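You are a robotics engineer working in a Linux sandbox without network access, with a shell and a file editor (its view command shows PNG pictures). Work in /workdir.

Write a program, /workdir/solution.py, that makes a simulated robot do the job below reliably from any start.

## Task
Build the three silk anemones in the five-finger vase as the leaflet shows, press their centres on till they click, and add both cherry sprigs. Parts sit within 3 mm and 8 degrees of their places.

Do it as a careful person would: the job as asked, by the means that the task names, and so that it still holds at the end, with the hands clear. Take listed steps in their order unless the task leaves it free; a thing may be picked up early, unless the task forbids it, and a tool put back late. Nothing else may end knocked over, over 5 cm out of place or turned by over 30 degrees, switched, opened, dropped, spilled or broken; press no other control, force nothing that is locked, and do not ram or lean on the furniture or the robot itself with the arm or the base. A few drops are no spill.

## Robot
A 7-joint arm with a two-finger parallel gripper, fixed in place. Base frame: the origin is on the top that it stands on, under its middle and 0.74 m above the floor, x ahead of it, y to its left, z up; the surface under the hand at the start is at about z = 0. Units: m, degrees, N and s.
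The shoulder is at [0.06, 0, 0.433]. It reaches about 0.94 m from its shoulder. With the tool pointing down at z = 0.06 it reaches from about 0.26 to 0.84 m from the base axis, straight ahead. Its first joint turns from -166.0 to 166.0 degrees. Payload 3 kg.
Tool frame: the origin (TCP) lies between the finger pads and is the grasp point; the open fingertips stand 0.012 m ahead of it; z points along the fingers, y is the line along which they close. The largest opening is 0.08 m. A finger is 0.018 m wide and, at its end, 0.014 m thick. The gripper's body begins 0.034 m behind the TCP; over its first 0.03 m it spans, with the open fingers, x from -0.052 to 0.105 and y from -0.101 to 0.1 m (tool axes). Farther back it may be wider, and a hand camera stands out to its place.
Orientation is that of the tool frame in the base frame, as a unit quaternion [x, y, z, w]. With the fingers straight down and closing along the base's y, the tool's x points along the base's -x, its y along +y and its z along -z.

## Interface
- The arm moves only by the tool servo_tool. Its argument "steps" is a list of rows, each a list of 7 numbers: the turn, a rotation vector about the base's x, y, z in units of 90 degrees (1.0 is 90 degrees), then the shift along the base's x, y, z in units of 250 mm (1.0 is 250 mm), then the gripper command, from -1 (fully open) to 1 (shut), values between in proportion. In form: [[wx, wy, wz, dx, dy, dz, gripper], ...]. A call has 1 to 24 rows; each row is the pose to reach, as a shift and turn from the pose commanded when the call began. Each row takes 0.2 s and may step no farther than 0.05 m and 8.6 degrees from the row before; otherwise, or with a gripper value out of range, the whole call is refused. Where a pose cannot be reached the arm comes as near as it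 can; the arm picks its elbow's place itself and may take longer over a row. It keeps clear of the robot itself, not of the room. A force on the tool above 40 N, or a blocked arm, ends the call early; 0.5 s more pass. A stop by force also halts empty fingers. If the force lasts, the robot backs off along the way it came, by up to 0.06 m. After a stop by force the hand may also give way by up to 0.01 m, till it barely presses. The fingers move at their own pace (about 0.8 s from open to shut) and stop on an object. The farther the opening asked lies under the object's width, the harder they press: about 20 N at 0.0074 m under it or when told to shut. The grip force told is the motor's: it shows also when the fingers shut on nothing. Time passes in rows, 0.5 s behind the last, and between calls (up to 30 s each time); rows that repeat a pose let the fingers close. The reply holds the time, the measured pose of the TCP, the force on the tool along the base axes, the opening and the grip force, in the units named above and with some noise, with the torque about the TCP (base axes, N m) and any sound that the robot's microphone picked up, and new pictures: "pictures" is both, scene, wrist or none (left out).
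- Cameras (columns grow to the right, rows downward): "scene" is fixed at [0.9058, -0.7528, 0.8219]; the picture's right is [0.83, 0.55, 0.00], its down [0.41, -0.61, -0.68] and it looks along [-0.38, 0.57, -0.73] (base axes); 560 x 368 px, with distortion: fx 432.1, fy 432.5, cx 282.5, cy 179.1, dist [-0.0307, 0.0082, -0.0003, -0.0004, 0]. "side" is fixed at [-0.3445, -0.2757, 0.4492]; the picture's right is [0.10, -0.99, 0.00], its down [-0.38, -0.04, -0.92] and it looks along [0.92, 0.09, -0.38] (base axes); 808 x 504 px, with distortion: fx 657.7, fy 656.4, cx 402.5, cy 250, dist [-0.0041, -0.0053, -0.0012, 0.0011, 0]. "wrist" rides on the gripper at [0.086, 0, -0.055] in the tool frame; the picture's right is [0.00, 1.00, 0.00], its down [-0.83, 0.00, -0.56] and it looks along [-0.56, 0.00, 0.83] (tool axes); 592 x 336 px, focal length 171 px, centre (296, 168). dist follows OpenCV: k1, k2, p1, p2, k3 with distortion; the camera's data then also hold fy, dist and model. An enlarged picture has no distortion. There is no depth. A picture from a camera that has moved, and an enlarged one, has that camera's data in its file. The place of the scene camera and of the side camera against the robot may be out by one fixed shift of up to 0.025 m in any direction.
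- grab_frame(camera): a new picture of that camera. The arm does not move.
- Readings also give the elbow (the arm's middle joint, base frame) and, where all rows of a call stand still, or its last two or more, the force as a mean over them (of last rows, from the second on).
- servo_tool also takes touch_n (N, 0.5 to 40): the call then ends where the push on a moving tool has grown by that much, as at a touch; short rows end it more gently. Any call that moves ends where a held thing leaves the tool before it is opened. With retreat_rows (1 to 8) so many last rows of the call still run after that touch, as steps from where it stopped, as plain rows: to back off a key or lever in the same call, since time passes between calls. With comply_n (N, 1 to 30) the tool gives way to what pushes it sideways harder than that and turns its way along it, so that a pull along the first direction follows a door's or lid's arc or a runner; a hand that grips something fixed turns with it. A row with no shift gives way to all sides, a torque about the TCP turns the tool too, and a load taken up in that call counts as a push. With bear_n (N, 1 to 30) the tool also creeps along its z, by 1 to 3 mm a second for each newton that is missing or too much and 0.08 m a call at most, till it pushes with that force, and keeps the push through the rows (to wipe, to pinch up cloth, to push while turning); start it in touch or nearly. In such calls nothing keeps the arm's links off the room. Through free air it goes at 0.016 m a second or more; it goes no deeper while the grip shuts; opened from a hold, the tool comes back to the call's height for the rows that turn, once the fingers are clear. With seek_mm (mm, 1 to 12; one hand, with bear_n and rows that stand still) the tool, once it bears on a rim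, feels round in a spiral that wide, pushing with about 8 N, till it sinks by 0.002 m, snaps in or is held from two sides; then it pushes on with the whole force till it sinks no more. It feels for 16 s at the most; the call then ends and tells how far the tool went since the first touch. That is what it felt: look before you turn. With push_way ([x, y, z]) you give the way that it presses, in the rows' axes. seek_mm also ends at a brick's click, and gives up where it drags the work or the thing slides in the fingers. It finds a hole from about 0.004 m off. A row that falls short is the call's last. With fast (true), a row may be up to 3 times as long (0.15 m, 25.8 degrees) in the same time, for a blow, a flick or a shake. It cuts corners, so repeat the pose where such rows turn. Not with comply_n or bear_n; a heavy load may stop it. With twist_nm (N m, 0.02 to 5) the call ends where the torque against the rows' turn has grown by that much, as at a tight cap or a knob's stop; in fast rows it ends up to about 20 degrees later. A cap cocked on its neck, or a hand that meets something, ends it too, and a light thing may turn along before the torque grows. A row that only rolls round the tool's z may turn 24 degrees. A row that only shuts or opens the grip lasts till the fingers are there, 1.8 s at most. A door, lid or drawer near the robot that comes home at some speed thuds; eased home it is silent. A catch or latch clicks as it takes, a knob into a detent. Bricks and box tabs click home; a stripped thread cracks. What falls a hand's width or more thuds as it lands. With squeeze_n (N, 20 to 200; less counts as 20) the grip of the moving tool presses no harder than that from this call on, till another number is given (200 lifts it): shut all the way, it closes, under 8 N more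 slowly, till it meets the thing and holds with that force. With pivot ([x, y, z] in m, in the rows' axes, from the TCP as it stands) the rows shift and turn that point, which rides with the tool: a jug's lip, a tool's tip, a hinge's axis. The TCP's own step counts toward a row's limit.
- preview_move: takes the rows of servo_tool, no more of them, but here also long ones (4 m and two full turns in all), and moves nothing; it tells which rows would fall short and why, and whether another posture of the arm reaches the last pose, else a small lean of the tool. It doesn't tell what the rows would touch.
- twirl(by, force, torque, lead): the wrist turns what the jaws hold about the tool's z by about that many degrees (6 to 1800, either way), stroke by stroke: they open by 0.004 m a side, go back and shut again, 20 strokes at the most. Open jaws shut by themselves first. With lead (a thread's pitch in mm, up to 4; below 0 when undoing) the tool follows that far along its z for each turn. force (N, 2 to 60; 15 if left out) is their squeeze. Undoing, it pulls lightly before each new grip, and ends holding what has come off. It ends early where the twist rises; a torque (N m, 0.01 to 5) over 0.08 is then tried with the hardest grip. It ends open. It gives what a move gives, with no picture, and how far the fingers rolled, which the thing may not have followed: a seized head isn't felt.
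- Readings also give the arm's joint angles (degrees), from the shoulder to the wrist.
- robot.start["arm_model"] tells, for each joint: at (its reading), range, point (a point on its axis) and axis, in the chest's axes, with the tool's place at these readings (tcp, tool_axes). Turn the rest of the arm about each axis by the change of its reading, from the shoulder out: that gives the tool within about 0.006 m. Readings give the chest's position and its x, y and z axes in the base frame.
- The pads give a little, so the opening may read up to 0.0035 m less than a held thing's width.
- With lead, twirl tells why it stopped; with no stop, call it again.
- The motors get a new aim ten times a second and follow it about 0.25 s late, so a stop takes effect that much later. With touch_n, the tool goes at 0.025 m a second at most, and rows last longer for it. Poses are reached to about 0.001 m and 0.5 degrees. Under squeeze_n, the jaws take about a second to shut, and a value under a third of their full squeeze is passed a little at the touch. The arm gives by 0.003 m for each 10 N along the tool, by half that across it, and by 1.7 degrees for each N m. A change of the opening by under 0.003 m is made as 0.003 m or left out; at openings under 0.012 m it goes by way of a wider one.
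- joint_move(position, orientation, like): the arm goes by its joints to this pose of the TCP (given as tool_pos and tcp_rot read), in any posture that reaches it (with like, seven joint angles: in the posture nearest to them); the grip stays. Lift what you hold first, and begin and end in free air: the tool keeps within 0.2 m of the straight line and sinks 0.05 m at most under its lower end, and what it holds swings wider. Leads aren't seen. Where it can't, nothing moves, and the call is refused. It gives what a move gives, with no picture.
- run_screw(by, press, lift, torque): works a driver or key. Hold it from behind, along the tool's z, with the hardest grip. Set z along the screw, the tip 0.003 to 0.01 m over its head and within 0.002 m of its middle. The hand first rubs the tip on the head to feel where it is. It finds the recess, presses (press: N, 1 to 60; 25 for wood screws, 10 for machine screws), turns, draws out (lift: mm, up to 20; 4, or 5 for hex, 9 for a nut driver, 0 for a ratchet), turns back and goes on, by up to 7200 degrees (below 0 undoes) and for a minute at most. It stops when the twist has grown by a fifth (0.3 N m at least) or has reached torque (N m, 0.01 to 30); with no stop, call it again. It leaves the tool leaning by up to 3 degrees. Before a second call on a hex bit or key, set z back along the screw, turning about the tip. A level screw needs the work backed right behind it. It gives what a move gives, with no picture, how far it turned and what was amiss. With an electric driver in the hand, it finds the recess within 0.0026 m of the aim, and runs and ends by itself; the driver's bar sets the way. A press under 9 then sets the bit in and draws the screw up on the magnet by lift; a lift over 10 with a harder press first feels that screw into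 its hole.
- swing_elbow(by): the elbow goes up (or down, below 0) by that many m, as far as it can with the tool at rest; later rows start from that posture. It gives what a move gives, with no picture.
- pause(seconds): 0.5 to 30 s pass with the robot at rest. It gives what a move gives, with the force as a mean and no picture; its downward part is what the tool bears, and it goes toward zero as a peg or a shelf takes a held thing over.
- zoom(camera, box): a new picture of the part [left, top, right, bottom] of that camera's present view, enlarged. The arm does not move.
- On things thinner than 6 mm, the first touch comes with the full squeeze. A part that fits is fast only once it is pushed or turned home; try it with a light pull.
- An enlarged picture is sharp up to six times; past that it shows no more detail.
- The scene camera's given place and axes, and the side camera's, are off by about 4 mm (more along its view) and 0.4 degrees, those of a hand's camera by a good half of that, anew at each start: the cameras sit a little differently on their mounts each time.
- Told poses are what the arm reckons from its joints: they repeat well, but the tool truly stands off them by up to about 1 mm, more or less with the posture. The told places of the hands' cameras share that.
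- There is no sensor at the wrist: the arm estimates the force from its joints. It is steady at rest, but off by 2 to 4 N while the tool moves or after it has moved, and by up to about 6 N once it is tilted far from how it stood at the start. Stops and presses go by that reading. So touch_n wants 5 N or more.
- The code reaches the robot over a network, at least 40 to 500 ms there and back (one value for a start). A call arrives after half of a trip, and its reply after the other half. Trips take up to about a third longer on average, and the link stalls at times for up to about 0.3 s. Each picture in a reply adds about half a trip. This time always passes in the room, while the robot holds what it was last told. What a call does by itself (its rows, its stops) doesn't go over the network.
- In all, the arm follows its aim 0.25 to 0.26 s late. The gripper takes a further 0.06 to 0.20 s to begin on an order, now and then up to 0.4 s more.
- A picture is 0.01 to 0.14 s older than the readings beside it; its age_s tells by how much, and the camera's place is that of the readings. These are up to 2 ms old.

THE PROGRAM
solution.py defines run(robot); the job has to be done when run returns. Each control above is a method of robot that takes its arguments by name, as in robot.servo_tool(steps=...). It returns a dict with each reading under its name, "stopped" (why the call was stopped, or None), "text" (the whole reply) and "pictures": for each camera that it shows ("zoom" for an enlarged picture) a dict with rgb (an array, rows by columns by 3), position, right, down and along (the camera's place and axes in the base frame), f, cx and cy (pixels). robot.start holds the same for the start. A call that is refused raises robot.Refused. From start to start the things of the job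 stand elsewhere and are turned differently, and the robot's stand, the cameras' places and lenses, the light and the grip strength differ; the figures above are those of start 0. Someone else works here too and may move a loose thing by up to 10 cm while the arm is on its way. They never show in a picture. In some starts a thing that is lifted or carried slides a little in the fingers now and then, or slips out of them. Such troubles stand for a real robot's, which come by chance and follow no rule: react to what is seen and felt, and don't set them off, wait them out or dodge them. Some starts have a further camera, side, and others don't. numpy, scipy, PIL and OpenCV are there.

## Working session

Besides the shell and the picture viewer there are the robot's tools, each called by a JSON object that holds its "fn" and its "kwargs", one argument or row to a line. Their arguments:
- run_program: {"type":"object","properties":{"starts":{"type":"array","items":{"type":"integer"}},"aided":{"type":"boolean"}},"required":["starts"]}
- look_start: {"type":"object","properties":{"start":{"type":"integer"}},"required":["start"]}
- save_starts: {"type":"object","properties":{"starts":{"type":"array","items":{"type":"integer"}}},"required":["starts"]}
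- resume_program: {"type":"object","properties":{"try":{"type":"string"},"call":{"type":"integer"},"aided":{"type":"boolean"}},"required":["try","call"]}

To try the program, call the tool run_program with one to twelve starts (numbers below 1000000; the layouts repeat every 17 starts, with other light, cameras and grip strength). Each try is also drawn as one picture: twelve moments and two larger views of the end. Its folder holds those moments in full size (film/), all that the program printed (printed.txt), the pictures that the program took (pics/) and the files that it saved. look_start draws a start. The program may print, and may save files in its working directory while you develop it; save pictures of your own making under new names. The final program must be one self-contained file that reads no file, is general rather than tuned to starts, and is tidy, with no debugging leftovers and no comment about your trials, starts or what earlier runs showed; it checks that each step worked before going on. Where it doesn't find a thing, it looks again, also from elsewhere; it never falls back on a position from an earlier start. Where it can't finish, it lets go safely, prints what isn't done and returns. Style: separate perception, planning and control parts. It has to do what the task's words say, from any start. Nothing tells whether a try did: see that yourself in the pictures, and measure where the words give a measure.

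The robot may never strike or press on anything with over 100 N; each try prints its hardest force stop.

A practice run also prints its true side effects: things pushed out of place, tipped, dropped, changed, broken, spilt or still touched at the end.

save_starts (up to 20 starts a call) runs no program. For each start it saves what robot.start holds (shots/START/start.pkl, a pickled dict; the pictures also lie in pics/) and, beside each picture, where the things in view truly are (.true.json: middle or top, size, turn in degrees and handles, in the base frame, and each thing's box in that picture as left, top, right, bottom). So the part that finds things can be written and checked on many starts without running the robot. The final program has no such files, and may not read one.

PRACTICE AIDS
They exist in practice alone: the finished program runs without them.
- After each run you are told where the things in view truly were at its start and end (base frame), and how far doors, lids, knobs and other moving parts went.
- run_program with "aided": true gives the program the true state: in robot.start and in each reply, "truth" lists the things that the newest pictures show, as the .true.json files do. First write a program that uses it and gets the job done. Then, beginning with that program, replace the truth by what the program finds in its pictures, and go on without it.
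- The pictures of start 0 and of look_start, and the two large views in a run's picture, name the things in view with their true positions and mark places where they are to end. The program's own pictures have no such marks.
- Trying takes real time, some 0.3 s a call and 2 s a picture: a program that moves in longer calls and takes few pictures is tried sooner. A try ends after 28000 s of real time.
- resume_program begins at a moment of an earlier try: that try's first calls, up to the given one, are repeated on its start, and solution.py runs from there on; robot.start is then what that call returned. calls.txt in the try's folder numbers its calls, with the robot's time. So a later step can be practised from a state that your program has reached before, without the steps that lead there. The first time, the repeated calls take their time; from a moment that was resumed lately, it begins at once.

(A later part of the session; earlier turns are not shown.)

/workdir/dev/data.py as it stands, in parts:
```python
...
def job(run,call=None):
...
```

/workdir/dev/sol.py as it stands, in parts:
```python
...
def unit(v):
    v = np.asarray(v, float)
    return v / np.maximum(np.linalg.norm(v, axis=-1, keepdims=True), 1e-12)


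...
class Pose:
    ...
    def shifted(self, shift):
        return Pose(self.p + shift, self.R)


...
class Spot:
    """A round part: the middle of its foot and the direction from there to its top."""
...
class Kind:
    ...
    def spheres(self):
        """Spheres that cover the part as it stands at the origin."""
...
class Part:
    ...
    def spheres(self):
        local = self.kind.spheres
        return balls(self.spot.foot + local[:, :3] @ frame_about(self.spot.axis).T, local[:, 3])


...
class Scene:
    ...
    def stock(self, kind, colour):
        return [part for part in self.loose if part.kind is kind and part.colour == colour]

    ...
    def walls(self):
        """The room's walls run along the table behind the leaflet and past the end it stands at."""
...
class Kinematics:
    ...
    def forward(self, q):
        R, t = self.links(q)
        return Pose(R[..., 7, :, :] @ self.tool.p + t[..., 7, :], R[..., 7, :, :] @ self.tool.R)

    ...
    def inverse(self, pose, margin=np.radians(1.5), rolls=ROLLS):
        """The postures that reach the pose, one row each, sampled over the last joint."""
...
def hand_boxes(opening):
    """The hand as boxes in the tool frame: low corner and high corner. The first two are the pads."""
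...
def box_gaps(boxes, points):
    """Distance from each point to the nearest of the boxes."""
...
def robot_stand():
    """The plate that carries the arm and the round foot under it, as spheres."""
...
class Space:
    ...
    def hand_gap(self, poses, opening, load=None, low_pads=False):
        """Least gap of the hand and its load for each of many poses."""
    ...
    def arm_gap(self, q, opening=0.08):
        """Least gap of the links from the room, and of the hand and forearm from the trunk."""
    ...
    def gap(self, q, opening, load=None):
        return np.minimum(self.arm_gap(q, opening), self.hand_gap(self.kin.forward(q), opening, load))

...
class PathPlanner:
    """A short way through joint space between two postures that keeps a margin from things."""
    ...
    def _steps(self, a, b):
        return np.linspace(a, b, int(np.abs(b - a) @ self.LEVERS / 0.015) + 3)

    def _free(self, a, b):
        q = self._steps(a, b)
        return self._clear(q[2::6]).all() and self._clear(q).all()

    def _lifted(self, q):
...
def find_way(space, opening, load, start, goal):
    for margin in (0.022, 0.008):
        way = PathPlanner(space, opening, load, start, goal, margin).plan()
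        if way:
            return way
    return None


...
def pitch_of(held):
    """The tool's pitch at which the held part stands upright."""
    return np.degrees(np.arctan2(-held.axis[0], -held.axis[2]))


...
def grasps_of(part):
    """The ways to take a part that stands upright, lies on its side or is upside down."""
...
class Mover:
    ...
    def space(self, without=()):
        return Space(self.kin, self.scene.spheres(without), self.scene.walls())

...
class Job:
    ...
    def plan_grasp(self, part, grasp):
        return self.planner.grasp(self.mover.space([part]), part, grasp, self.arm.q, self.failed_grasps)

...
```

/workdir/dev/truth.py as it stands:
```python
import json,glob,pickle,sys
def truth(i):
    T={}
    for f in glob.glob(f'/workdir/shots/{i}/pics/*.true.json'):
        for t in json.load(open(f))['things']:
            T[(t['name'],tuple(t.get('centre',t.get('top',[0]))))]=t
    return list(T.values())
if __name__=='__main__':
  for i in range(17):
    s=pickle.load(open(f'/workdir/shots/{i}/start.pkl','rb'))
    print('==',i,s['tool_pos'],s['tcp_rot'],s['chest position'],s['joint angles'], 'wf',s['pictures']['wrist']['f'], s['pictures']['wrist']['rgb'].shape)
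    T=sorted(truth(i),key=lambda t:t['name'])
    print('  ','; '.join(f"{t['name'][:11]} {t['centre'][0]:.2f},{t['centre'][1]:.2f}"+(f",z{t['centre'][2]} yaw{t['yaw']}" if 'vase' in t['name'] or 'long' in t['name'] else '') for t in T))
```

```bash
cd /workdir; cat dev/src/24_fit.py; cat dev/fake.py
```

```text
# ======================================================================================
# Perception: fitting known shapes to the edges in close pictures
# ======================================================================================

SURE = 0.42    # the share of a shape's edges that a picture has to bear out


@dataclass
class Edge:
    """Points on one edge of a thing, in the base frame, with their outward normals in a picture."""
    points: np.ndarray
    normals: np.ndarray
    colour: str = None       # what lies inside it
    darker: bool = False     # whether the inside has to be darker than the outside
    weight: float = 1.0      # the share it has in the fit
    rough: bool = False      # only good for finding the thing, not for measuring it
    beads: bool = False      # a string of beads of the colour, not a step in colour

    def only(self, keep):
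        return replace(self, points=self.points[keep], normals=self.normals[keep],
                       weight=self.weight * np.mean(keep) if len(keep) else 0.0)


def loop_edge(picture, points, **traits):
    uv = picture.project(points)
    normals = unit((np.roll(uv, -1, 0) - np.roll(uv, 1, 0))[:, ::-1] * [1, -1])
    return Edge(points, normals * np.sign(np.sum(normals * (uv - uv.mean(0)))), **traits)


def circle_edge(picture, spot, height, radius, count=40, **traits):
    return loop_edge(picture, circle(spot.at(height), spot.axis, radius, count), **traits)


def outline_edge(picture, spot, outline, count=56, **traits):
    """The silhouette of a convex round shape."""
    points = np.vstack([circle(spot.at(height), spot.axis, radius, 60) for height, radius in outline])
    uv = picture.project(points)
    hull = cv2.convexHull(uv.astype(np.float32), returnPoints=False)[:, 0]
    hull = np.append(hull, hull[0])
    run = np.append(0, np.cumsum(np.linalg.norm(np.diff(uv[hull], axis=0), axis=1)))
    even = np.linspace(0, run[-1], count, endpoint=False)
    return loop_edge(picture, np.stack([np.interp(even, run, points[hull, i]) for i in range(3)], 1), **traits)


def covered(picture, points, spot, outline, grow=0.0004):
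    """Which points appear inside the silhouette of a convex round shape."""
    shape = np.vstack([circle(spot.at(height), spot.axis, radius + grow, 24) for height, radius in outline])
    hull = cv2.convexHull(picture.project(shape).astype(np.float32))
    return np.array([cv2.pointPolygonTest(hull, (float(u), float(v)), False) > 0
                     for u, v in picture.project(points)], bool)


def seen_through(picture, points, spot, height, radius):
    """Which points are seen through a round opening above them."""
    way = picture.eye - points
    middle = spot.at(height)
    crossing = points + way * ((middle - points) @ spot.axis / (way @ spot.axis))[:, None]
    return np.linalg.norm(crossing - middle, axis=1) < radius


def hidden_by(spheres, eye, points):
    """Which points lie behind any of the spheres."""
    if not len(spheres) or not len(points):
        return np.zeros(len(points), bool)
    way, rel = points - eye, spheres[:, :3] - eye
    length = np.linalg.norm(way, axis=1)[:, None]
    along = way @ rel.T / length
    return np.any((np.sum(rel * rel, 1) - along ** 2 < spheres[:, 3] ** 2) & (along < length) & (along > 0), 1)


def contrast(picture, image, uv, normals, span, darker):
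    """Strength, 0 to 1, of the step in colour across each place."""
    inner, outer = picture.sample(image, uv - span * normals), picture.sample(image, uv + span * normals)
    step = (outer - inner) / (inner + outer + 16).mean(-1, keepdims=True) * 2
    size = np.maximum(step.mean(-1), 0) if darker else np.sqrt(np.mean(step * step, -1))
    return size * size / (size * size + 0.012)


def bead_share(picture, edge, uv, blur=0.0):
    """How much of the beads' colour shows round each place."""
    blur = max(blur, 0.0005 * picture.scale(edge.points[0]))
    return picture.sample(cv2.GaussianBlur(picture.colour(edge.colour), (0, 0), blur), uv) * 3


def best_shift(picture, edges, radius):
    """The shift in pixels, within a radius, at which the edges match the picture best."""
    step = max(radius / 14, 0.8)
    shifts = np.mgrid[-14:15, -14:15].reshape(2, -1).T * step
    shifts = shifts[np.linalg.norm(shifts, axis=1) <= radius]
    image = cv2.GaussianBlur(picture.smooth, (0, 0), 0.45 * step)
    score = -0.06 * np.sum(shifts ** 2, 1) / radius ** 2 * sum(edge.weight for edge in edges)
    for edge in edges:
        uv = picture.project(edge.points) + shifts[:, None]
        span = (3.0 if edge.rough else 1.1) * step + 0.5
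        strength = contrast(picture, image, uv, edge.normals, span, edge.darker)
        if edge.beads:
            strength = np.minimum(bead_share(picture, edge, uv, 0.45 * step), 1)
        elif edge.colour:
            inner, outer = (picture.sample(picture.colour(edge.colour), uv + side * (span + 1) * edge.normals)
                            for side in (-1, 1))
            strength *= (0.2 + 0.8 * inner) * (1 - 0.5 * outer)
        score += edge.weight * (strength * picture.inside(uv)).mean(1)
    return shifts[score.argmax()]


def nearest_steps(picture, edge, radius):
    """Where the edge lies in the picture, looking along each normal, and how strong it is there."""
    uv = picture.project(edge.points)
    offsets = np.arange(-radius - 1.5, radius + 1.6, 0.5)
    across = uv[:, None] + offsets[:, None] * edge.normals[:, None]
    profile = picture.sample(picture.smooth, across)
    step = profile[:, 4:] - profile[:, :-4]
    size = np.maximum(step.mean(-1), 0) if edge.darker else np.linalg.norm(step, axis=-1)
    if edge.beads:
        size = bead_share(picture, edge, across[:, 2:-2])
    offsets = offsets[2:-2]
    best = 1 + (size * np.exp(-0.5 * (offsets / radius) ** 2))[:, 1:-1].argmax(1)
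    before, peak, after = (size[np.arange(len(uv)), best + i] for i in (-1, 0, 1))
    nudge = 0.5 * (before - after) / np.minimum(before - 2 * peak + after, -1e-6)
    found = uv + (offsets[best] + 0.5 * np.clip(nudge, -1.5, 1.5))[:, None] * edge.normals
    if edge.beads:
        return found, np.minimum(peak, 1) * (np.abs(nudge) < 1.5)
    strength = contrast(picture, picture.smooth, found, edge.normals, 1.5, edge.darker) * (np.abs(nudge) < 1.5)
    if edge.colour:
        strength *= 0.15 + 0.85 * picture.sample(picture.colour(edge.colour), found - 2.5 * edge.normals)
    return found, strength


class Fit:
    """Moves a shape, within what is known of it beforehand, till its edges lie on the pictures'.

    edges_of(picture, move) gives the edges of the shape after the rigid move (a Pose). The shape
    may shift along and turn about the axes of `frame` by about `spread` (three lengths, three
    angles in degrees); with camera_spread the hand camera's mounting error is fitted as well.
    """

    def __init__(self, edges_of, pictures, frame, spread, camera_spread=np.zeros(6), blockers=()):
        self.edges_of, self.pictures, self.frame, self.blockers = edges_of, pictures, frame, blockers
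        self.spread = np.concatenate([spread, camera_spread]) * np.tile(np.repeat([1, np.pi / 180], 3), 2)
        self.first_error = pictures[0].error
        self.x = np.zeros(12)
        self.support = self.visible = 0.0
        self.supports = [0.0] * len(pictures)

    @property
    def score(self):
        """For telling rival fits apart."""
        return self.support * min(self.visible, 1.0)

    @property
    def move(self):
        return self._move(self.x)

    @property
    def camera_error(self):
        return self.first_error + (self.x * self.spread)[6:]

    def _move(self, x):
        shift, spin = (x * self.spread)[:6].reshape(2, 3) @ self.frame.R.T
        R = turn(spin)
        return Pose(self.frame.p + shift - R @ self.frame.p, R)

    def _edges(self, picture):
        whole = self.edges_of(picture, self.move)
        edges = [edge.only(picture.inside(picture.project(edge.points), 3) & ~picture.behind_hand(edge.points)
                           & ~hidden_by(self.blockers, picture.eye, edge.points)) for edge in whole]
        return [edge for edge in edges if len(edge.points) > 2]

    def _solve(self, matches, tolerance):
        """Matches: picture, points, places found, normals, weights. Returns the misses in pixels."""
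        unmoved = [self.move.to_tool(match[1]) for match in matches]
        weights = np.concatenate([match[4] for match in matches])

        def misses(x):
            move = self._move(x)
            if self.spread[6:].any():
                for picture in self.pictures:
                    picture.correct(self.first_error + (x * self.spread)[6:])
            return np.concatenate([np.sum((picture.project(move.to_base(points)) - found) * normals, 1)
                                   for points, (picture, _, found, normals, _) in zip(unmoved, matches)])
        miss = misses(self.x)
        slope = np.stack([(misses(self.x + 1e-3 * nudge) - miss) / 1e-3 if spread else 0 * miss
                          for nudge, spread in zip(np.eye(12), self.spread)], 1)
        change = np.zeros(12)
        for _ in range(6):
            trust = weights * 24 / (1 + ((miss + slope @ change) / tolerance) ** 2) / tolerance ** 2
            change = -np.linalg.solve(slope.T @ (trust[:, None] * slope) + np.eye(12), slope.T @ (trust * miss) + self.x)
        self.x = self.x + change
        return misses(self.x)

    def search(self, radius):
        """Coarse step: shift the edges as a whole, by up to this many metres."""
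        matches = []
        for picture in self.pictures:
            edges = self._edges(picture)
            if edges:
                points = np.vstack([edge.points for edge in edges])
                pixels = max(radius * picture.scale(points.mean(0)), 3.0)
                found = picture.project(points) + best_shift(picture, edges, pixels)
                matches += [(picture, points, found, np.broadcast_to(way, found.shape),
                             np.full(len(points), (pixels / 14 + 1) ** -2 * pixels ** 2 / len(points)))
                            for way in np.eye(2)]
        if matches:
            self._solve(matches, pixels)
        return self

    def refine(self, radii=(4.0, 2.5, 2.0)):
        """Fine steps: draw each edge point to the nearest step in colour."""
        for radius in radii:
            matches, whole = [], dict.fromkeys(self.pictures, 1e-9)
            for picture in self.pictures:
                for edge in self._edges(picture):
                    if not edge.rough:
                        found, strength = nearest_steps(picture, edge, radius)
                        matches.append((picture, edge.points, found, edge.normals,
                                        strength * edge.weight / len(found)))
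                        whole[picture] += edge.weight
            if not matches:
                self.support = self.visible = 0.0
                break
            borne = np.concatenate([match[4] for match in matches]) * (np.abs(self._solve(matches, radius / 3)) < 1.3)
            self.support, self.visible = borne.sum() / sum(whole.values()), np.mean(list(whole.values()))
            self.supports = [borne[[match[0] is picture for match in matches for _ in match[4]]].sum() / whole[picture]
                             for picture in self.pictures]
        return self

    def run(self, radius):
        return self.search(radius).search(radius / 4).refine()


def mouth_edges(picture, mouth, empty=True):
    edges = [circle_edge(picture, mouth, 0.0, Vase.RIM_RADIUS, 32, weight=0.4)]
    if empty:
        bore = circle_edge(picture, mouth, -Vase.FUNNEL_DEPTH, Vase.BORE_RADIUS, 24, darker=True, weight=0.6)
        edges.append(bore.only(seen_through(picture, bore.points, mouth, 0.0, Vase.FUNNEL_RADIUS)))
    return edges


def fit_vase(vase, pictures, radius, camera_spread=np.zeros(6), filled=(), blockers=()):
    """The vase as the pictures show it, and the fit."""
    def edges_of(picture, move):
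        return [edge for tube in range(5)
                for edge in mouth_edges(picture, vase.mouth(tube).in_base(move), tube not in filled)]
    spread = [radius, radius, 0, 0, 0, 300 * radius]
    fit = Fit(edges_of, pictures, Pose(vase.middle, np.eye(3)), spread, camera_spread, blockers).run(radius)
    fit.refine()
    return Vase(fit.move.to_base(vase.middle), vase.yaw + rotvec_of(fit.move.R)[2]), fit
"""Dry run of the start: kinematic fake robot that replays survey pictures."""
from data import *
import time
class Fake:
    class Refused(Exception): pass
    def __init__(s,i): s.start=start(i); s.o=dict(s.start); s.P=survey(i); s.k=0
    def joint_move(s,position,orientation,like):
        s.o=dict(s.o); s.o.update({'tool_pos':position,'tcp_rot':orientation,'joint angles':like}); return s.o
    def zoom(s,camera,box): s.k+=1; return {'pictures':{'zoom':s.P[(s.k-1)%6].data}}
def make(i):
    """A job whose scene comes from the stored survey, with the rack's things from the truth."""
    f=Fake(i); j=S.Job(f); P=f.P; s=j.scene; s.table=S.find_table(P); s.leaflet=S.find_leaflet(P,s.table); s.vase=S.find_vase(P,s.table); s.rack=S.find_rack(P,s.table,s.vase)
    K={'long flower stem':S.LONG_STEM,'short flower stem':S.SHORT_STEM,'cherry blossom sprig':S.SPRIG}
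    s.loose=[S.Part(K[o['name']],'pink' if 'sprig' in o['name'] else 'green',S.Spot(np.array([*o['centre'][:2],0.006]),S.UP),0.018) for o in truth(i) if o['name'] in K]
    s.loose+=S.find_loose(P,s.table,s.spheres()); return j
if __name__=='__main__':
  for i in (map(int,sys.argv[1:]) if sys.argv[1:] else range(17)):
    j=make(i); s=j.scene; out=[]; t=time.time(); m=j.mover; j.lookout.overview()
    for st in S.STEPS:
        tube,kind=st.tube,st.kind; parts=s.stock(kind,st.colour); why=''
        part,held,plan=j.choose(st,parts)
        pl=plan and j.plan_placing(tube,kind,held)
        if pl:
            try:
                j.arm.opening=S.open_width(kind); m.travel(plan); s.loose.remove(part); m.part,m.held=part,held; j.arm.opening=np.mean(kind.widths); m.check_hold=lambda:0; m.travel(pl)
            except S.Trouble as e: why+='NOWAY'
            m.part=m.held=None; part.spot=s.seat(tube,kind); s.stacks[tube].append(part); pitch=round(S.pitch_of(held))
            if kind is S.CENTRE and not j.planner.pressing(m.space([s.stacks[tube][0],part]),S.Spot(part.spot.at(0.02),part.spot.axis),j.arm.q): why+='NOPRESS'
            if pitch or why or plan.cost+pl.cost>6: out.append(f"{kind.name[:2]}{tube}/{pitch}{why}({plan.cost:.0f},{pl.cost:.0f})")
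        else:
            ok=[[(k,round(S.pitch_of(g.held))) for k,g in enumerate(ways(p)) if j.plan_grasp(p,g)] for p in parts for ways in (S.grasps_of,S.edge_grasps_of)]
            out.append(f"{kind.name[:2]}{tube} FAIL {[p.spot.foot.round(3) for p in parts]} {ok}")
            if parts: part=parts[0]; s.loose.remove(part); part.spot=s.seat(tube,kind); s.stacks[tube].append(part)
    print(i,f"{time.time()-t:.0f}s",len(s.loose),' '.join(out),flush=True)
```

```bash
cd /workdir; awk -v a=222 -v b=274 -F'[][]' '$2>=a && $2<=b' runs/030_start18/log.txt | grep -v "fit_fallen" | cut -c1-330 | tail -22; echo; awk -v a=985 -v b=1006 -F'[][]' '$2>=a && $2<=b' runs/030_start18/log.txt | grep -v "fit_fallen"| cut -c1-250; ls runs/030_start18/state*; sed -n '253p;254p' runs/030_start18/calls.txt | cut -c1-300
```

```text
[261] examine [193.78   3.51   0.  ]
[261] REFUSED joint_move it found no way there; nothing moved [  -0.   19.  -24.  168. -124.   -8.  -60.]
[262] REFUSED joint_move it found no way there; nothing moved [  -0.   19.  -24.  168. -124.   -8.  -60.]
[263] REFUSED joint_move it found no way there; nothing moved [  -0.   19.  -24.  168. -124.   -8.  -60.]
[264] REFUSED joint_move it found no way there; nothing moved [  -0.   19.  -24.  168. -124.   -8.  -60.]
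[266] REFUSED joint_move it found no way there; nothing moved [  25.   20.  -36.  167. -130.   -9.  -80.]
[267] REFUSED joint_move it found no way there; nothing moved [  25.   20.  -36.  167. -130.   -9.  -80.]
[267] REFUSED joint_move it found no way there; nothing moved [  19.   20.  -32.  166. -131.   -9.  -72.]
[268] REFUSED joint_move it found no way there; nothing moved [  19.   20.  -32.  166. -131.   -9.  -72.]
[269] REFUSED joint_move it found no way there; nothing moved [  25.   20.  -36.  167. -130.   -9.  -80.]
[269] REFUSED joint_move it found no way there; nothing moved [  21.   20.  -32.  166. -133.   -9.  -72.]
[270]    ~ out of reach, approached as far as the arm can: row 1 (row 1: the arm would meet the robot's body; short by 0.001 m and 4.0 degrees) F [0.1 1.2 0.5]
[270] !! reach false
[270] REFUSED joint_move it found no way there; nothing moved [  -0.   19.  -24.  168. -124.   -8.  -60.]
[271] REFUSED joint_move it found no way there; nothing moved [  -0.   19.  -24.  168. -124.   -8.  -60.]
[272] REFUSED joint_move it found no way there; nothing moved [  -0.   19.  -24.  168. -124.   -8.  -60.]
[272] REFUSED joint_move it found no way there; nothing moved [   2.   19.  -25.  168. -126.   -9.  -60.]
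[273]    ~ out of reach, approached as far as the arm can: row 1 (row 1: the arm would meet the robot's body; short by 0.001 m and 3.0 degrees) F [-0.5  3.1  1.1]
[273] !! reach false
[273] FALLEN large ring (array([196.21,   5.93,   9.  ]), array([0., 0., 1.])) 0.79
[273] find -> True
[273] pick white large ring [196.21   5.93  -0.  ] pitch -40 cost 4.59 q [  1.  29.   1. 164.   1.  27.   0.]

[994] look_again -> centre [ 683. -170.]; white small ring [550.  62.]; sprig [ 664. -120.]; sprig [ 752. -121.]; white large ring [196.   6.]; centre [783.  47.] ax [-0.1 -0.  -1. ]
[994] examine [ -94.24 -214.48    0.  ]
[1001] FALLEN centre None 0.3
[1001] examine [808.57 -94.03   0.  ]
[1001] !! reach false
[1001] !! reach false
[1001] !! reach false
[1001] examine [ 484.21 -524.48    0.  ]
[1001] find -> False
[1001] pick centre [ 683.37 -170.08    0.  ] pitch -10 cost 4.83 q [-12.  51.  -5.  99.  27.  32.  72.]
[1002] !! reach false
[1002] !! travel Trouble no free way for the arm
[1002] pick centre [ 683.37 -170.08    0.  ] pitch 20 cost 6.73 q [ -17.   54.   -2.   91.   30.   45. -132.]
[1003] !! reach false
[1003] !! travel Trouble no free way for the arm
[1003] !! GAVE UP no free way for the arm
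[1003] do_step 4 centre dark cpu 304
[1003] pick centre [ 683.37 -170.08    0.  ] pitch -10 cost 2.14 q [-12.  52.  -5.  97.  25.  34.  64.]
[1004] !! reach false
[1004] !! travel Trouble no free way for the arm
[1004] pick centre [ 683.37 -170.08    0.  ] pitch 20 cost 2.73 q [ -17.   54.   -2.   91.   30.   45. -132.]
[1005] !! reach false
[1005] !! travel Trouble no free way for the arm
[1005] pick centre [ 683.37 -170.08    0.  ] pitch -10 cost 4.14 q [-12.  52.  -5.  97.  25.  34.  64.]
[1006] !! reach false
[1006] !! travel Trouble no free way for the arm
[1006] pick centre [ 683.37 -170.08    0.  ] pitch 20 cost 4.73 q [ -17.   54.   -2.   91.   30.   45. -132.]
runs/030_start18/state0025.pkl
runs/030_start18/state0052.pkl
runs/030_start18/state0077.pkl
runs/030_start18/state0105.pkl
runs/030_start18/state0135.pkl
runs/030_start18/state0166.pkl
runs/030_start18/state0194.pkl
runs/030_start18/state0220.pkl
runs/030_start18/state0246.pkl
runs/030_start18/state0564.pkl
runs/030_start18/state0593.pkl
runs/030_start18/state0622.pkl
runs/030_start18/state1003.pkl
runs/030_start18/state1015.pkl
runs/030_start18/state1027.pkl
253 448.2 s servo_tool
254 453.1 s joint_move
```

```bash
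cd /workdir; awk -v a=246 -v b=256 -F'[][]' '$2>=a && $2<=b' runs/030_start18/log.txt | grep -v "fit_fallen" | cut -c1-330 | head -14; grep -h "REFUSED\|robot's body" runs/0{2,3}*/log.txt | sed 's/^\[[0-9]*\]//' | cut -c1-140 | sort | uniq -c | sort -rn | head -30
cat > dev/t2.py <<'E'
from data import *
j=job('030_start18',1015); m=j.mover; sp=m.space(); q=j.arm.q
print(np.degrees(q).round(), m.kin.forward(q).p, sp.arm_gap(q[None],0.033), sp.hand_gap(m.kin.forward(q[None]),0.033))
R=m.kin.forward(q).R; print(R.round(2))
print([ (p.round(2),n.round(2)) for p,n in j.scene.walls()])
E
cd dev; python3 t2.py
```

```text
[246]   fit sits_home<sees_home [75] sup 0.84 vis 0.48 [ 0.04  0.01 -0.02] [-0.2  -0.47  0.  ]
[246] SEAT blue large ring -0.02 0.5 0.84
[246] do_step 2 large ring white cpu 38
[246] pick white large ring [193.95   6.12   0.  ] pitch -40 cost 2.29 q [  1.  29.   1. 165.   1.  27.   0.]
[250]   fit fit_part<measure [76] sup 0.90 vis 1.00 [ 1.62 -0.01 -0.  ] [0. 0. 0.]
[252]    ~ out of reach, approached as far as the arm can: row 2 (row 2: the arm would meet the robot's body; short by 0.014 m and 0.0 degrees) F [-1.   1.1  0.5]
[253] !! pick Missing the white large ring isn't where it should be
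[253] find !! white large ring [0.2  0.01 0.01]
     71  REFUSED joint_move it found no way there; nothing moved [  -0.   19.  -24.  168. -124.   -8.  -60.]
     22  REFUSED joint_move it found no way there; nothing moved [  25.   20.  -36.  167. -130.   -9.  -80.]
      7     ~ out of reach, approached as far as the arm can: row 2 (row 2: the arm would meet the robot's body; short by 0.013 m and 0.0 degrees) F
      7     ~ out of reach, approached as far as the arm can: row 1 (row 1: the arm would meet the robot's body; short by 0.001 m and 4.0 degrees) F
      6  REFUSED joint_move it found no way there; nothing moved [  -2.   19.  -21.  167. -130.   -9.  -53.]
      5     ~ out of reach, approached as far as the arm can: row 1 (row 1: the arm would meet the robot's body; short by 0.001 m and 3.0 degrees) F
      4  REFUSED joint_move it found no way there; nothing moved [  19.   20.  -32.  166. -131.   -9.  -72.]
      4  REFUSED joint_move it found no way there; nothing moved [  18.   20.  -31.  166. -131.   -9.  -71.]
      4  REFUSED joint_move it found no way there; nothing moved [  -2.   19.  -20.  166. -132.   -9.  -50.]
      4  REFUSED joint_move it found no way there; nothing moved [   3.   19.  -25.  167. -127.   -8.  -61.]
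      4     ~ out of reach, approached as far as the arm can: row 2 (row 2: the arm would meet the robot's body; short by 0.014 m and 0.0 degrees) F
      4     ~ out of reach, approached as far as the arm can: row 1 (row 1: the arm would meet the robot's body; short by 0.001 m and 5.0 degrees) F
      3  REFUSED joint_move it found no way there; nothing moved [  26.   20.  -36.  167. -129.   -9.  -80.]
      3  REFUSED joint_move it found no way there; nothing moved [   6.   19.  -25.  167. -130.   -8.  -62.]
      3  REFUSED joint_move it found no way there; nothing moved [   6.   19.  -25.  167. -129.   -8.  -62.]
      2  REFUSED joint_move it found no way there; nothing moved [-91.  -3.  54. 158.  72.  13. -70.]
      2  REFUSED joint_move it found no way there; nothing moved [ -89.   24.   35.  158.  -95.  -22. -180.]
      2  REFUSED joint_move it found no way there; nothing moved [  21.   20.  -32.  166. -133.   -9.  -72.]
      2  REFUSED joint_move it found no way there; nothing moved [  19.   20.  -32.  166. -131.   -9.  -71.]
      2  REFUSED joint_move it found no way there; nothing moved [  19.   20.  -32.  166. -130.   -9.  -72.]
      2  REFUSED joint_move it found no way there; nothing moved [  18.   20.  -31.  166. -132.   -9.  -71.]
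      2  REFUSED joint_move it found no way there; nothing moved [  18.   20.  -31.  166. -131.   -9.  -72.]
      2  REFUSED joint_move it found no way there; nothing moved [  18.   20.  -31.  166. -130.   -9.  -73.]
      2  REFUSED joint_move it found no way there; nothing moved [  17.   20.  -30.  166. -133.   -9.  -70.]
      2  REFUSED joint_move it found no way there; nothing moved [  13.   10.  -22.  165.   19.  -19. -156.]
      2  REFUSED joint_move it found no way there; nothing moved [   5.   19.  -26.  167. -126.   -9.  -62.]
      2  REFUSED joint_move it found no way there; nothing moved [   4.   19.  -25.  167. -127.   -9.  -61.]
      2  REFUSED joint_move it found no way there; nothing moved [   3.   19.  -25.  167. -126.   -9.  -62.]
      2  REFUSED joint_move it found no way there; nothing moved [   3.   19.  -24.  167. -128.   -8.  -61.]
      1  REFUSED joint_move it found no way there; nothing moved [-50.  18.   0. 163.  11. -21.   0.]
[-141.   11.   12.  169.   -3.   10. -166.] [-0.10531784 -0.22279035  0.12453266] [0.05] [0.03323795]
[[-0.76 -0.64  0.13]
 [-0.63  0.77  0.11]
 [-0.18  0.   -0.98]]
[(array([ 0.5 , -0.53,  0.  ]), array([-0.,  1.,  0.])), (array([-0.27, -0.18,  0.  ]), array([1., 0., 0.]))]
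```

```bash
cd /workdir; cat > dev/t2.py <<'E'
from data import *
import time
j=job('030_start18',1015); m=j.mover; sp=m.space(); q=j.arm.q
print(np.degrees(m.kin.limits).round())
g=np.radians([-12,52,-5,97,25,34,64])
print(sp.gap(np.array([q,g]),0.033))
t=time.time(); w=S.find_way(sp,0.033,None,q,g); print(w and np.degrees(w).round(), time.time()-t)
pp=S.PathPlanner(sp,0.033,None,q,g,0.022)
L=pp._lifted(q); print(len(L),[pp._free(q,x) for x in L])
qs=pp._steps(q,g); print((sp.arm_gap(qs,0.033)*1e3).round()); print((sp.hand_gap(m.kin.forward(qs),0.033)*1e3).round())
E
cd dev; python3 t2.py; grep -c . ../runs/030_start18/calls.txt; sed -n '995,1006p' ../runs/030_start18/calls.txt
```

```text
[[-164.  164.]
 [ -99.   99.]
 [-164.  164.]
 [   6.  174.]
 [-164.  164.]
 [ -33.  179.]
 [-209.  119.]]
[0.03323795 0.01325156]
None 12.064552783966064
20 [np.True_, np.True_, np.True_, np.True_, np.True_, np.True_, np.False_, np.False_, np.True_, np.True_, np.False_, np.False_, np.True_, np.False_, np.False_, np.False_, np.False_, np.False_, np.False_, np.False_]
[ 50.  50.  50.  50.  50.  50.  50.  50.  50.  50.  50.  50.  50.  50.
  50.  50.  50.  50.  50.  50.  50.  50.  50.  50.  50.  50.  50.  50.
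  50.  50.  47.  44.  40.  37.  34.  31.  28.  25.  22.  19.  16.  13.
  10.   7.   5.   2.  -1.  -4.  -7.  -9. -12. -14. -17. -19. -21. -23.
 -25. -27. -28. -30. -31. -32. -34. -35. -37. -39. -40. -41. -41. -41.
 -41. -41. -40. -41. -42. -42. -42. -42. -41. -40. -39. -37. -36. -36.
 -35. -34. -33. -33. -33. -33. -33. -34. -35. -36. -36. -36. -35. -35.
 -34. -34. -35. -35. -35. -35. -34. -33. -32. -31. -32. -33. -33. -34.
 -34. -34. -34. -35. -36. -37. -37. -38. -38. -37. -37. -37. -38. -39.
 -40. -40. -40. -39. -39. -39. -40. -41. -42. -42. -41. -41. -40. -42.
 -43. -43. -43. -43. -43. -42. -43. -44. -45. -46. -46. -45. -45. -45.
 -46. -47. -48. -48. -48. -48. -47. -49. -50. -51. -51. -51. -50. -49.
 -51. -52. -53. -53. -53. -52. -51. -49. -47. -45. -42. -39. -36. -33.
 -29. -26. -22. -18. -15. -11.  -7.  -3.   1.   5.   9.  14.  18.  22.
  26.  30.  35.  39.  43.  48.  50.  50.  50.  50.  49.  48.  47.  47.
  46.  45.  43.  42.  40.  39.  38.  37.  36.  36.  35.  34.  32.  31.
  30.  28.  27.  27.  26.  26.  26.  26.  26.  27.  27.  28.  30.  31.
  33.  34.  36.  38.]
[ 33.  31.  28.  26.  24.  21.  19.  16.  14.  11.   9.   6.   3.   1.
  -2.  -5.  -7.  -9. -10. -10. -13. -16. -16. -16. -16. -16. -16. -16.
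 -16. -16. -16. -16. -16. -16. -16. -16. -16. -19. -20. -20. -20. -20.
 -20. -20. -20. -20. -20. -20. -20. -20. -20. -20. -20. -20. -20. -20.
 -20. -20. -20. -20. -20. -20. -20. -20. -20. -20. -20. -20. -20. -20.
 -20. -20. -20. -20. -20. -20. -20. -20. -20. -20. -20. -20. -20. -20.
 -20. -20. -20. -20. -20. -20. -22. -23. -24. -25. -27. -28. -29. -30.
 -31. -32. -33. -34. -35. -36. -36. -37. -38. -38. -39. -39. -40. -40.
 -41. -41. -41. -42. -42. -42. -42. -42. -42. -42. -42. -42. -42. -41.
 -41. -41. -40. -40. -39. -39. -38. -38. -37. -36. -35. -34. -33. -33.
 -32. -30. -29. -28. -27. -26. -24. -23. -22. -20. -20. -20. -20. -20.
 -20. -20. -20. -20. -20. -20. -20. -20. -20. -20. -20. -20. -20. -20.
 -20. -20. -20. -20. -20. -20. -20. -20. -20. -20. -20. -20. -20. -20.
 -20. -20. -19. -17. -11.  -6.  -0.   5.   9.  13.  16.  19.  23.  27.
  30.  27.  24.  20.  17.  12.   7.   3.  -1.  -2.  -2.  -2.  -2.  -2.
  -6.  -8.  -8.  -8.  -8.  -4.  -6.  -8.  -8.  -8.  -8.  -8.  -8.  -8.
  -8.  -8.  -8.  -8.  -8.  -4.  -2.  -2.  -2.  -2.   0.   3.   6.   5.
   5.   6.   9.  13.]
1040
995 2102.5 s joint_move
996 2105.2 s joint_move
997 2107.0 s joint_move
998 2107.6 s zoom
999 2111.4 s joint_move
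1000 2114.7 s joint_move
1001 2115.2 s zoom
1002 2147.1 s servo_tool
1003 2160.3 s servo_tool
1004 2172.5 s servo_tool
1005 2184.8 s servo_tool
1006 2196.1 s servo_tool
```

```bash
cd /workdir; cat > dev/t2.py <<'E'
from data import *
np.set_printoptions(precision=1,suppress=True,linewidth=160)
j=job('030_start18',246); m=j.mover; s=j.scene; kin=m.kin
part=s.stock(S.LARGE_RING,'white')[0]; part.spot=S.Spot(np.array([0.1956,0.006,0]),S.UP)
def report(q,op,tag):
    pose=kin.forward(q); st=S.robot_stand()
    loc=(st[:,:3]-pose.p)@pose.R
    B=S.hand_boxes(op)
    g=[(S.box_gaps(B[i:i+1],loc)-st[:,3]).min()*1e3 for i in range(len(B))]
    c=kin.spheres(q); r=kin.SPHERES[:,4]
    tr=(c[kin.TRUNK]-pose.p)@pose.R
    g2=[(S.box_gaps(B[i:i+1],tr)-r[kin.TRUNK]).min()*1e3 for i in range(len(B))]
    ap=np.linalg.norm(c[16:,None]-c[None,:11],axis=-1)-r[16:,None]-r[:11]
    from scipy.spatial.distance import cdist
    print(tag,np.degrees(q).round(),pose.p*1e3,'\n hand-stand',np.array(g),'\n hand-trunk',np.array(g2),'\n fore-trunk',ap.min(1)*1e3, ap.argmin(1),'\n links-stand',((cdist(c[11:],st[:,:3])-st[:,3]).min(1)-r[11:])*1e3)
for g in S.grasps_of(part):
    pl=j.plan_grasp(part,g)
    print(round(S.pitch_of(g.held)), pl and round(pl.cost,2))
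    if pl and round(S.pitch_of(g.held))==-40:
        back=S.unit(pl.ready.p-pl.work.p)
        for d in (0.014,0):
            Q=kin.inverse(pl.work.shifted(back*d)); q=Q[np.abs(Q-pl.q).sum(1).argmin()]; report(q,0.076,d)
for q in ([0,19,-24,168,-124,-8,-60],[19,20,-32,166,-131,-9,-72],[-91,-3,54,158,72,13,-70],[-89,24,35,158,-95,-22,-180],[13,10,-22,165,19,-19,-156],[-50,18,0,163,11,-21,0]):
    report(np.radians(q),0.076,'refused')
E
cd dev; python3 t2.py
```

```text
0 None
-10 None
10 None
-20 None
20 6.33
-30 None
-40 2.43
0.014 [  1.  36.   1. 163.   1.  21.   0.] [200.4   6.   33.1] 
 hand-stand [48.1 48.1 46.9 46.9 49.7 49.7 48.2 57.3 88.1 22.6 44.6 88.9 82.6] 
 hand-trunk [112.3 109.9 110.9 108.4 111.1 108.7  96.9  93.  139.   16.9  50.8 101.2  76.3] 
 fore-trunk [120.5 145.3 143.7 101.7  89.4  85.4 114.9 177.5 140.6] [9 9 3 2 2 2 0 0 0] 
 links-stand [316.5 412.3 451.5 409.6 345.2 296.  256.7 207.9 127.7 127.7 127.3 130.  183.1 136.6]
0 [  1.  40.   1. 162.   1.  18.   0.] [195.6   6.   20. ] 
 hand-stand [53.  50.9 51.4 51.4 51.6 51.6 45.4 52.4 87.2  9.4 31.6 78.8 69.9] 
 hand-trunk [117.4 115.1 115.5 113.2 115.5 113.2 100.3  94.2 142.   17.   49.6  98.5  72.1] 
 fore-trunk [124.  149.2 140.5  96.2  83.5  79.4 107.5 170.6 135.3] [9 9 3 2 2 2 0 0 0] 
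 links-stand [326.6 423.6 461.9 397.2 332.7 283.3 243.9 194.9 114.4 114.4 113.9 118.  172.4 126.7]
-48 None
refused [   0.   19.  -24.  168. -124.   -8.  -60.] [207.   -1.5 123.7] 
 hand-stand [ 26.2  54.   36.7  62.   48.1  70.9  58.8  87.6  72.7 134.  116.6 133.9 144.1] 
 hand-trunk [ 59.8  85.2  58.2  83.8  58.3  83.9  49.3  46.6  22.2 147.7 102.2  48.9  98.8] 
 fore-trunk [65.2 38.6 31.9 33.9 65.5 98.1 79.  73.5 69. ] [10  6  6  4  4  4  4  4  3] 
 links-stand [261.6 369.5 375.  439.1 401.4 347.4 307.4 257.8 175.2 177.6 185.7 185.7 227.2 178.2]
refused [  19.   20.  -32.  166. -131.   -9.  -72.] [208.6   5.6 125.1] 
 hand-stand [ 50.   34.9  58.8  44.6  68.1  55.3  63.7  90.7  74.6 141.  120.1 136.2 139.4] 
 hand-trunk [ 79.7  68.5  78.2  66.9  78.3  67.   57.3  54.6  28.4 153.1 105.9  56.5  99.2] 
 fore-trunk [ 73.7  43.8  38.5  51.3  80.1 108.8  83.8  71.7  66.7] [6 6 6 6 4 4 4 4 4] 
 links-stand [250.  349.1 365.9 429.1 409.5 356.7 316.6 267.5 186.9 193.  202.6 194.6 229.3 180.3]
refused [-91.  -3.  54. 158.  72.  13. -70.] [ 354.2 -279.1  237. ] 
 hand-stand [277.5 274.2 278.6 275.4 281.3 278.1 270.9 270.3 313.1 195.5 229.8 280.1 254.4] 
 hand-trunk [317.5 334.1 307.  331.5 295.  329.3 225.5 237.  298.1 214.4 223.5 198.6 202.4] 
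 fore-trunk [166.8 198.1 204.  195.9 158.8 126.5 152.3 185.5 195.6] [9 8 8 8 8 8 8 8 8] 
 links-stand [190.7 283.3 274.2 380.4 414.3 471.8 463.9 433.2 370.9 336.8 306.5 308.9 351.5 317.6]
refused [ -89.   24.   35.  158.  -95.  -22. -180.] [ 392.1 -106.9  205.7] 
 hand-stand [272.5 219.6 270.6 213.7 270.3 211.5 184.2 205.9 196.  311.7 272.2 209.1 228.6] 
 hand-trunk [302.7 226.8 299.8 216.8 297.1 210.1 137.7 184.8 212.4 232.  222.9 154.5 130. ] 
 fore-trunk [ 75.9  71.9  72.5  87.7 121.7 155.7 140.2 125.  136.6] [9 9 8 8 8 8 8 8 8] 
 links-stand [259.6 376.8 364.  450.1 397.2 336.8 292.4 243.3 166.  181.  200.2 225.1 280.2 251.5]
refused [  13.   10.  -22.  165.   19.  -19. -156.] [ 456.4 -125.1  209.2] 
 hand-stand [273.9 341.2 267.3 340.1 264.7 340.1 232.8 265.  262.4 363.7 331.7 271.7 331.2] 
 hand-trunk [307.2 355.7 298.9 351.5 292.7 347.5 228.3 253.  262.4 348.  312.5 215.8 275.3] 
 fore-trunk [128.1 165.7 180.6 163.9 140.4 124.1 155.2 179.5 202.1] [10  9  5  4  4  4  6  6  6] 
 links-stand [225.5 306.9 337.5 403.7 416.4 399.7 370.8 330.1 260.7 250.2 241.2 275.9 339.1 313.5]
refused [-50.  18.   0. 163.  11. -21.   0.] [ 295.6 -327.3  158.2] 
 hand-stand [246.2 237.4 244.2 235.4 244.2 235.3 224.8 217.3 266.3 140.8 172.1 216.6 187.9] 
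 hand-trunk [323.5 314.2 318.6 309.2 313.9 304.4 275.3 269.1 324.8 200.9 225.3 238.5 215.3] 
 fore-trunk [127.7 156.5 172.4 160.8 144.3 133.4 171.8 208.  223.9] [9 9 8 3 3 4 4 9 4] 
 links-stand [266.1 386.5 365.3 448.4 397.2 355.1 325.1 281.  204.  189.9 182.6 213.6 277.7 247.6]
```

```bash
cd /workdir; for s in 17 21 25 28 20; do echo == $s; awk '/do_step 1 sprig/{f=1} f' runs/030_start$s/log.txt | grep -v "fit_fallen\|fit_from" | cut -c1-150 | head -24; done
```

```text
== 17
[1152] do_step 1 sprig pink cpu 343
[1152] pick sprig [ 289.74 -253.91    6.  ] pitch -0 cost 0.05 q [ -47.    7.   -0.  165.    0.    8. -108.]
[1156]   fit fit_part<measure [411] sup 0.76 vis 0.78 [1.33 0.82 0.01] [-0.1   0.05  0.  ]
[1159]   fit fit_part<measure [412] sup 0.78 vis 0.92 [0.1  0.76 0.01] [-0.21  0.36  0.  ]
[1164] pick -> w 16.9 held [ -0.12  -0.38 111.09] [ 0. -0. -1.]
[1168]   fit fit_part<fit_held_rod [413] sup 0.96 vis 1.08 [ 0.08  0.43 -0.1 ] [0.42 0.97 0.  ]
[1168] measure_held -> 2.5 w 16.9 held [  1.83  -0.76 110.97] [-0.02  0.01 -1.  ]
[1169]   fit fit_mouth<measure_entry [414] sup 0.82 vis 0.99 [-0.24  0.    0.06] [0. 0. 0.]
[1173] SHOWN 1.0 1.0
[1173] !! still_holds false
[1174] !! insert false
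[1178]   fit fit_part<fit_held_rod [416] sup 0.96 vis 1.08 [-0.05 -0.04 -0.17] [-0.01  0.04  0.  ]
[1178] measure_held -> 0.2 w 16.9 held [  1.85  -0.78 110.8 ] [-0.02  0.01 -1.  ]
[1179]   fit fit_mouth<measure_entry [417] sup 0.73 vis 0.79 [-0.13  0.05  0.02] [0. 0. 0.]
[1183] SHOWN 1.0 1.0
[1183] !! still_holds false
[1184] !! insert false
[1189]   fit fit_part<fit_held_rod [419] sup 0.62 vis 1.06 [-0.28  0.03 -0.16] [-0.5  -1.73  0.  ]
[1189] !! slid 4.7 w 16.9 held [ -1.78   0.21 110.65] [ 0.01 -0.   -1.  ]
[1191]   fit fit_part<fit_held_rod [420] sup 0.53 vis 1.06 [0.03 0.29 0.04] [0.09 0.63 0.  ]
[1191] measure_held -> 1.6 w 16.9 held [ -0.54   0.33 110.7 ] [ 0. -0. -1.]
[1192]   fit fit_mouth<measure_entry [421] sup 0.16 vis 0.18 [0.02 1.2  0.01] [0. 0. 0.]
[1192] !! measure_entry false
[1196]   fit fit_part<fit_held_rod [422] sup 0.99 vis 1.08 [ 0.21 -0.37 -0.  ] [0.18 2.21 0.  ]
== 21
[1103] do_step 1 sprig pink cpu 324
[1103] pick sprig [411.12  13.89   6.  ] pitch -0 cost 0.11 q [  3.   7.  -0. 164.   0.   9. -28.]
[1107]   fit fit_part<measure [369] sup 0.73 vis 0.78 [-0.28  0.56 -0.  ] [-1.66 -1.12  0.  ]
[1110]   fit fit_part<measure [370] sup 0.71 vis 0.92 [ 0.44 -0.29 -0.  ] [-0.95 -0.3   0.  ]
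[1113] pick -> w 17.4 held [ -0.14  -0.3  111.13] [ 0.  0. -1.]
[1117]   fit fit_part<fit_held_rod [371] sup 0.94 vis 1.08 [-0.02 -0.34 -0.02] [-0.25  0.54  0.  ]
[1117] measure_held -> 1.4 w 17.4 held [  0.89  -0.16 111.1 ] [-0.01 -0.   -1.  ]
[1118]   fit fit_mouth<measure_entry [372] sup 0.88 vis 1.00 [-0.16  0.21  0.07] [0. 0. 0.]
[1122] SHOWN 1.0 1.0
[1122] !! still_holds false
[1123] !! insert false
[1128]   fit fit_part<fit_held_rod [374] sup 0.98 vis 1.08 [-0.1   0.42 -0.1 ] [-0.15 -0.27  0.  ]
[1128] measure_held -> 1.1 w 17.2 held [  0.27   0.56 111.  ] [-0. -0. -1.]
[1129]   fit fit_mouth<measure_entry [375] sup 0.86 vis 1.00 [-0.31  0.19  0.06] [0. 0. 0.]
[1136] SHOWN 1.0 1.0
[1136] !! still_holds false
[1137] !! insert false
[1143]   fit fit_part<fit_held_rod [377] sup 0.96 vis 1.08 [ 0.01  0.1  -0.1 ] [0.31 0.52 0.  ]
[1143] measure_held -> 1.5 w 17.2 held [  1.29   0.07 110.89] [-0.01  0.   -1.  ]
[1144]   fit fit_mouth<measure_entry [378] sup 0.87 vis 0.89 [-0.33  0.47  0.06] [0. 0. 0.]
[1151] SHOWN 1.0 1.0
[1151] !! still_holds false
[1152] !! insert false
[1154]   fit fit_part<fit_held_rod [380] sup 0.49 vis 1.08 [-0.02 -0.27 -0.  ] [0.22 0.47 0.  ]
== 25
[1169] do_step 1 sprig pink cpu 332
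[1169] pick sprig [271.8  59.2   6. ] pitch -30 cost 0.19 q [  2.   1.  11. 168.   9.  41.   4.]
[1173]   fit fit_part<measure [361] sup 0.65 vis 0.42 [10.49 -0.78  0.01] [-0.08 -0.01  0.  ]
[1176]   fit fit_part<measure [362] sup 0.50 vis 0.45 [0.09 0.13 0.01] [-0.18  0.02  0.  ]
[1182] pick -> w 17.6 held [-57.57  -0.06  99.3 ] [ 0.5  -0.   -0.87]
[1185]   fit fit_part<fit_held_rod [363] sup 0.93 vis 0.79 [ 0.23  0.21 -0.08] [-0.63  0.56  0.  ]
[1185] measure_held -> 2.3 w 17.6 held [-56.36   1.25  99.78] [ 0.49 -0.01 -0.87]
[1186]   fit fit_mouth<measure_entry [364] sup 0.39 vis 1.00 [0.71 0.77 0.01] [0. 0. 0.]
[1191] SHOWN 1.0 1.0
[1191] !! still_holds false
[1192] !! insert false
[1196]   fit fit_part<fit_held_rod [366] sup 0.89 vis 0.79 [ 0.17 -0.05 -0.13] [-0.03 -0.03  0.  ]
[1196] measure_held -> 0.2 w 17.6 held [-56.24   1.24  99.62] [ 0.49 -0.01 -0.87]
[1197]   fit fit_mouth<measure_entry [367] sup 0.44 vis 1.00 [ 0.42  0.45 -0.  ] [0. 0. 0.]
[1202] SHOWN 1.0 1.0
[1202] !! still_holds false
[1203] !! insert false
[1209]   fit fit_part<fit_held_rod [369] sup 0.58 vis 0.72 [-0.23 -0.05 -0.36] [ 0.15 -3.26  0.  ]
[1209] !! slid 8.6 w 17.5 held [-62.04   0.93  95.91] [ 0.54 -0.01 -0.84]
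[1211]   fit fit_part<fit_held_rod [370] sup 0.63 vis 0.72 [ 0.03 -0.07 -0.04] [-0.04  0.07  0.  ]
[1211] measure_held -> 0.2 w 17.5 held [-61.88   0.93  95.95] [ 0.54 -0.01 -0.84]
[1212]   fit fit_mouth<measure_entry [371] sup 0.42 vis 1.00 [ 1.12 -0.19  0.  ] [0. 0. 0.]
[1219] SHOWN 1.0 1.0
[1219] !! still_holds false
== 28
[1323] do_step 1 sprig pink cpu 313
[1323] pick sprig [ 328.87 -190.65    6.  ] pitch -0 cost 0.34 q [-34.   5.  -1. 167.   1.   7.  44.]
[1327]   fit fit_part<measure [390] sup 0.76 vis 0.77 [ 0.45 -2.32  0.  ] [0.22 0.05 0.  ]
[1330]   fit fit_part<measure [391] sup 0.81 vis 0.90 [ 0.1  -0.46  0.01] [0.27 0.34 0.  ]
[1335] pick -> w 17.7 held [ -0.05   0.26 111.39] [ 0. -0. -1.]
[1338]   fit fit_part<fit_held_rod [392] sup 0.97 vis 1.06 [ 0.03  0.15 -0.14] [-0.02  0.73  0.  ]
[1338] measure_held -> 1.9 w 17.7 held [  1.41   0.45 111.24] [-0.01 -0.   -1.  ]
[1339]   fit fit_mouth<measure_entry [393] sup 0.75 vis 1.00 [0.   0.45 0.03] [0. 0. 0.]
[1343] SHOWN 1.0 1.0
[1343] !! still_holds false
[1344] !! insert false
[1347]   fit fit_part<fit_held_rod [395] sup 0.95 vis 1.08 [-0.07 -0.35  0.02] [ 0.46 -0.16  0.  ]
[1347] measure_held -> 1.6 w 17.7 held [  1.03  -0.79 111.27] [-0.01  0.01 -1.  ]
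[1348]   fit fit_mouth<measure_entry [396] sup 0.75 vis 0.85 [ 0.   -0.1   0.03] [0. 0. 0.]
[1355] SHOWN 1.0 1.0
[1355] !! still_holds false
[1356] !! insert false
[1361]   fit fit_part<fit_held_rod [398] sup 0.54 vis 1.08 [ 0.2  -0.11  0.16] [-0.36  2.    0.  ]
[1361] !! slid 5.1 w 17.7 held [  4.88  -0.05 112.32] [-0.04 -0.   -1.  ]
[1363]   fit fit_part<fit_held_rod [399] sup 0.89 vis 1.08 [-0.24 -0.16 -0.23] [ 0.36 -1.53  0.  ]
[1363] !! slid 4.2 w 17.7 held [  1.64  -0.92 112.18] [-0.01  0.   -1.  ]
[1365]   fit fit_part<fit_held_rod [400] sup 0.51 vis 1.06 [-0.2   0.1  -0.05] [-0.77 -1.12  0.  ]
[1365] measure_held -> 3.6 w 17.7 held [ -0.77   0.69 112.14] [ 0.   -0.01 -1.  ]
[1366]   fit fit_mouth<measure_entry [401] sup 0.07 vis 0.44 [-2.65  1.29  0.01] [0. 0. 0.]
== 20
[1127] do_step 1 sprig pink cpu 358
[1127] pick sprig [ 342.5  -144.41    6.  ] pitch -0 cost 0.41 q [-25.   4.  -2. 169.   1.   6.  92.]
[1130]   fit fit_part<measure [343] sup 0.72 vis 0.79 [-0.77 -0.22  0.  ] [0.45 0.39 0.  ]
[1133]   fit fit_part<measure [344] sup 0.79 vis 0.94 [-0.13 -0.91  0.  ] [ 0.16 -0.66  0.  ]
[1136] pick -> w 17.8 held [  0.24  -0.24 110.89] [-0.01  0.   -1.  ]
[1140]   fit fit_part<fit_held_rod [345] sup 0.96 vis 1.08 [ 0.03  0.06 -0.1 ] [0.07 0.75 0.  ]
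[1140] measure_held -> 1.9 w 17.8 held [  1.72  -0.32 110.78] [-0.02  0.   -1.  ]
[1141]   fit fit_mouth<measure_entry [346] sup 0.85 vis 0.98 [-0.44  0.03  0.04] [0. 0. 0.]
[1148] SHOWN 1.0 1.0
[1148] !! still_holds false
[1149] !! insert false
[1153]   fit fit_part<fit_held_rod [348] sup 0.93 vis 1.08 [-0.13  0.07 -0.18] [ 0.   -0.47  0.  ]
[1153] measure_held -> 1.3 w 17.8 held [  0.69  -0.26 110.62] [-0.01  0.   -1.  ]
[1154]   fit fit_mouth<measure_entry [349] sup 0.78 vis 1.00 [-0.27 -0.14  0.03] [0. 0. 0.]
[1158] SHOWN 1.0 1.0
[1158] !! still_holds false
[1159] !! insert false
[1163]   fit fit_part<fit_held_rod [351] sup 0.94 vis 1.08 [-0.02 -0.29 -0.14] [0.07 0.27 0.  ]
[1163] measure_held -> 0.8 w 17.8 held [  1.19  -0.68 110.48] [-0.01  0.   -1.  ]
[1164]   fit fit_mouth<measure_entry [352] sup 0.83 vis 0.90 [-0.07 -0.09  0.02] [0. 0. 0.]
[1171] SHOWN 1.0 1.0
[1171] !! still_holds false
[1172] !! insert false
[1174]   fit fit_part<fit_held_rod [354] sup 0.63 vis 1.09 [ 0.31 -0.2   0.26] [-0.07  2.93  0.  ]
```

```bash
cd /workdir/dev; cat f.py; python3 f.py 3 0.75 30_17:p415,419,420 30_25:p365,369,364 30_28:398,399,400
```

```text
"""f.py cols scale run:n,n,n ... : montage of overlays (or plain pictures with p prefix)"""
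from data import *
import os
ims=[]
for a in sys.argv[3:]:
    r,ns=a.split(':'); r='%03d_start%s'%(int(r.split('_')[0]),r.split('_')[1])
    for n in ns.split(','):
        f=f'/workdir/runs/{r}/f{int(n.strip("p")):03d}.png'
        if n[0]=='p' or not os.path.exists(f):
            im=pic(r,int(n.strip('p'))).rgb.copy()
        else: im=cv2.imread(f)[:,:,::-1].copy()
        if not os.environ.get('W'): im=im[:,96:496].copy()
        cv2.putText(im,a.split(':')[0]+':'+n,(4,22),0,0.7,(255,255,0),2); ims.append(im)
mont(ims,int(sys.argv[1]),float(sys.argv[2]))
```

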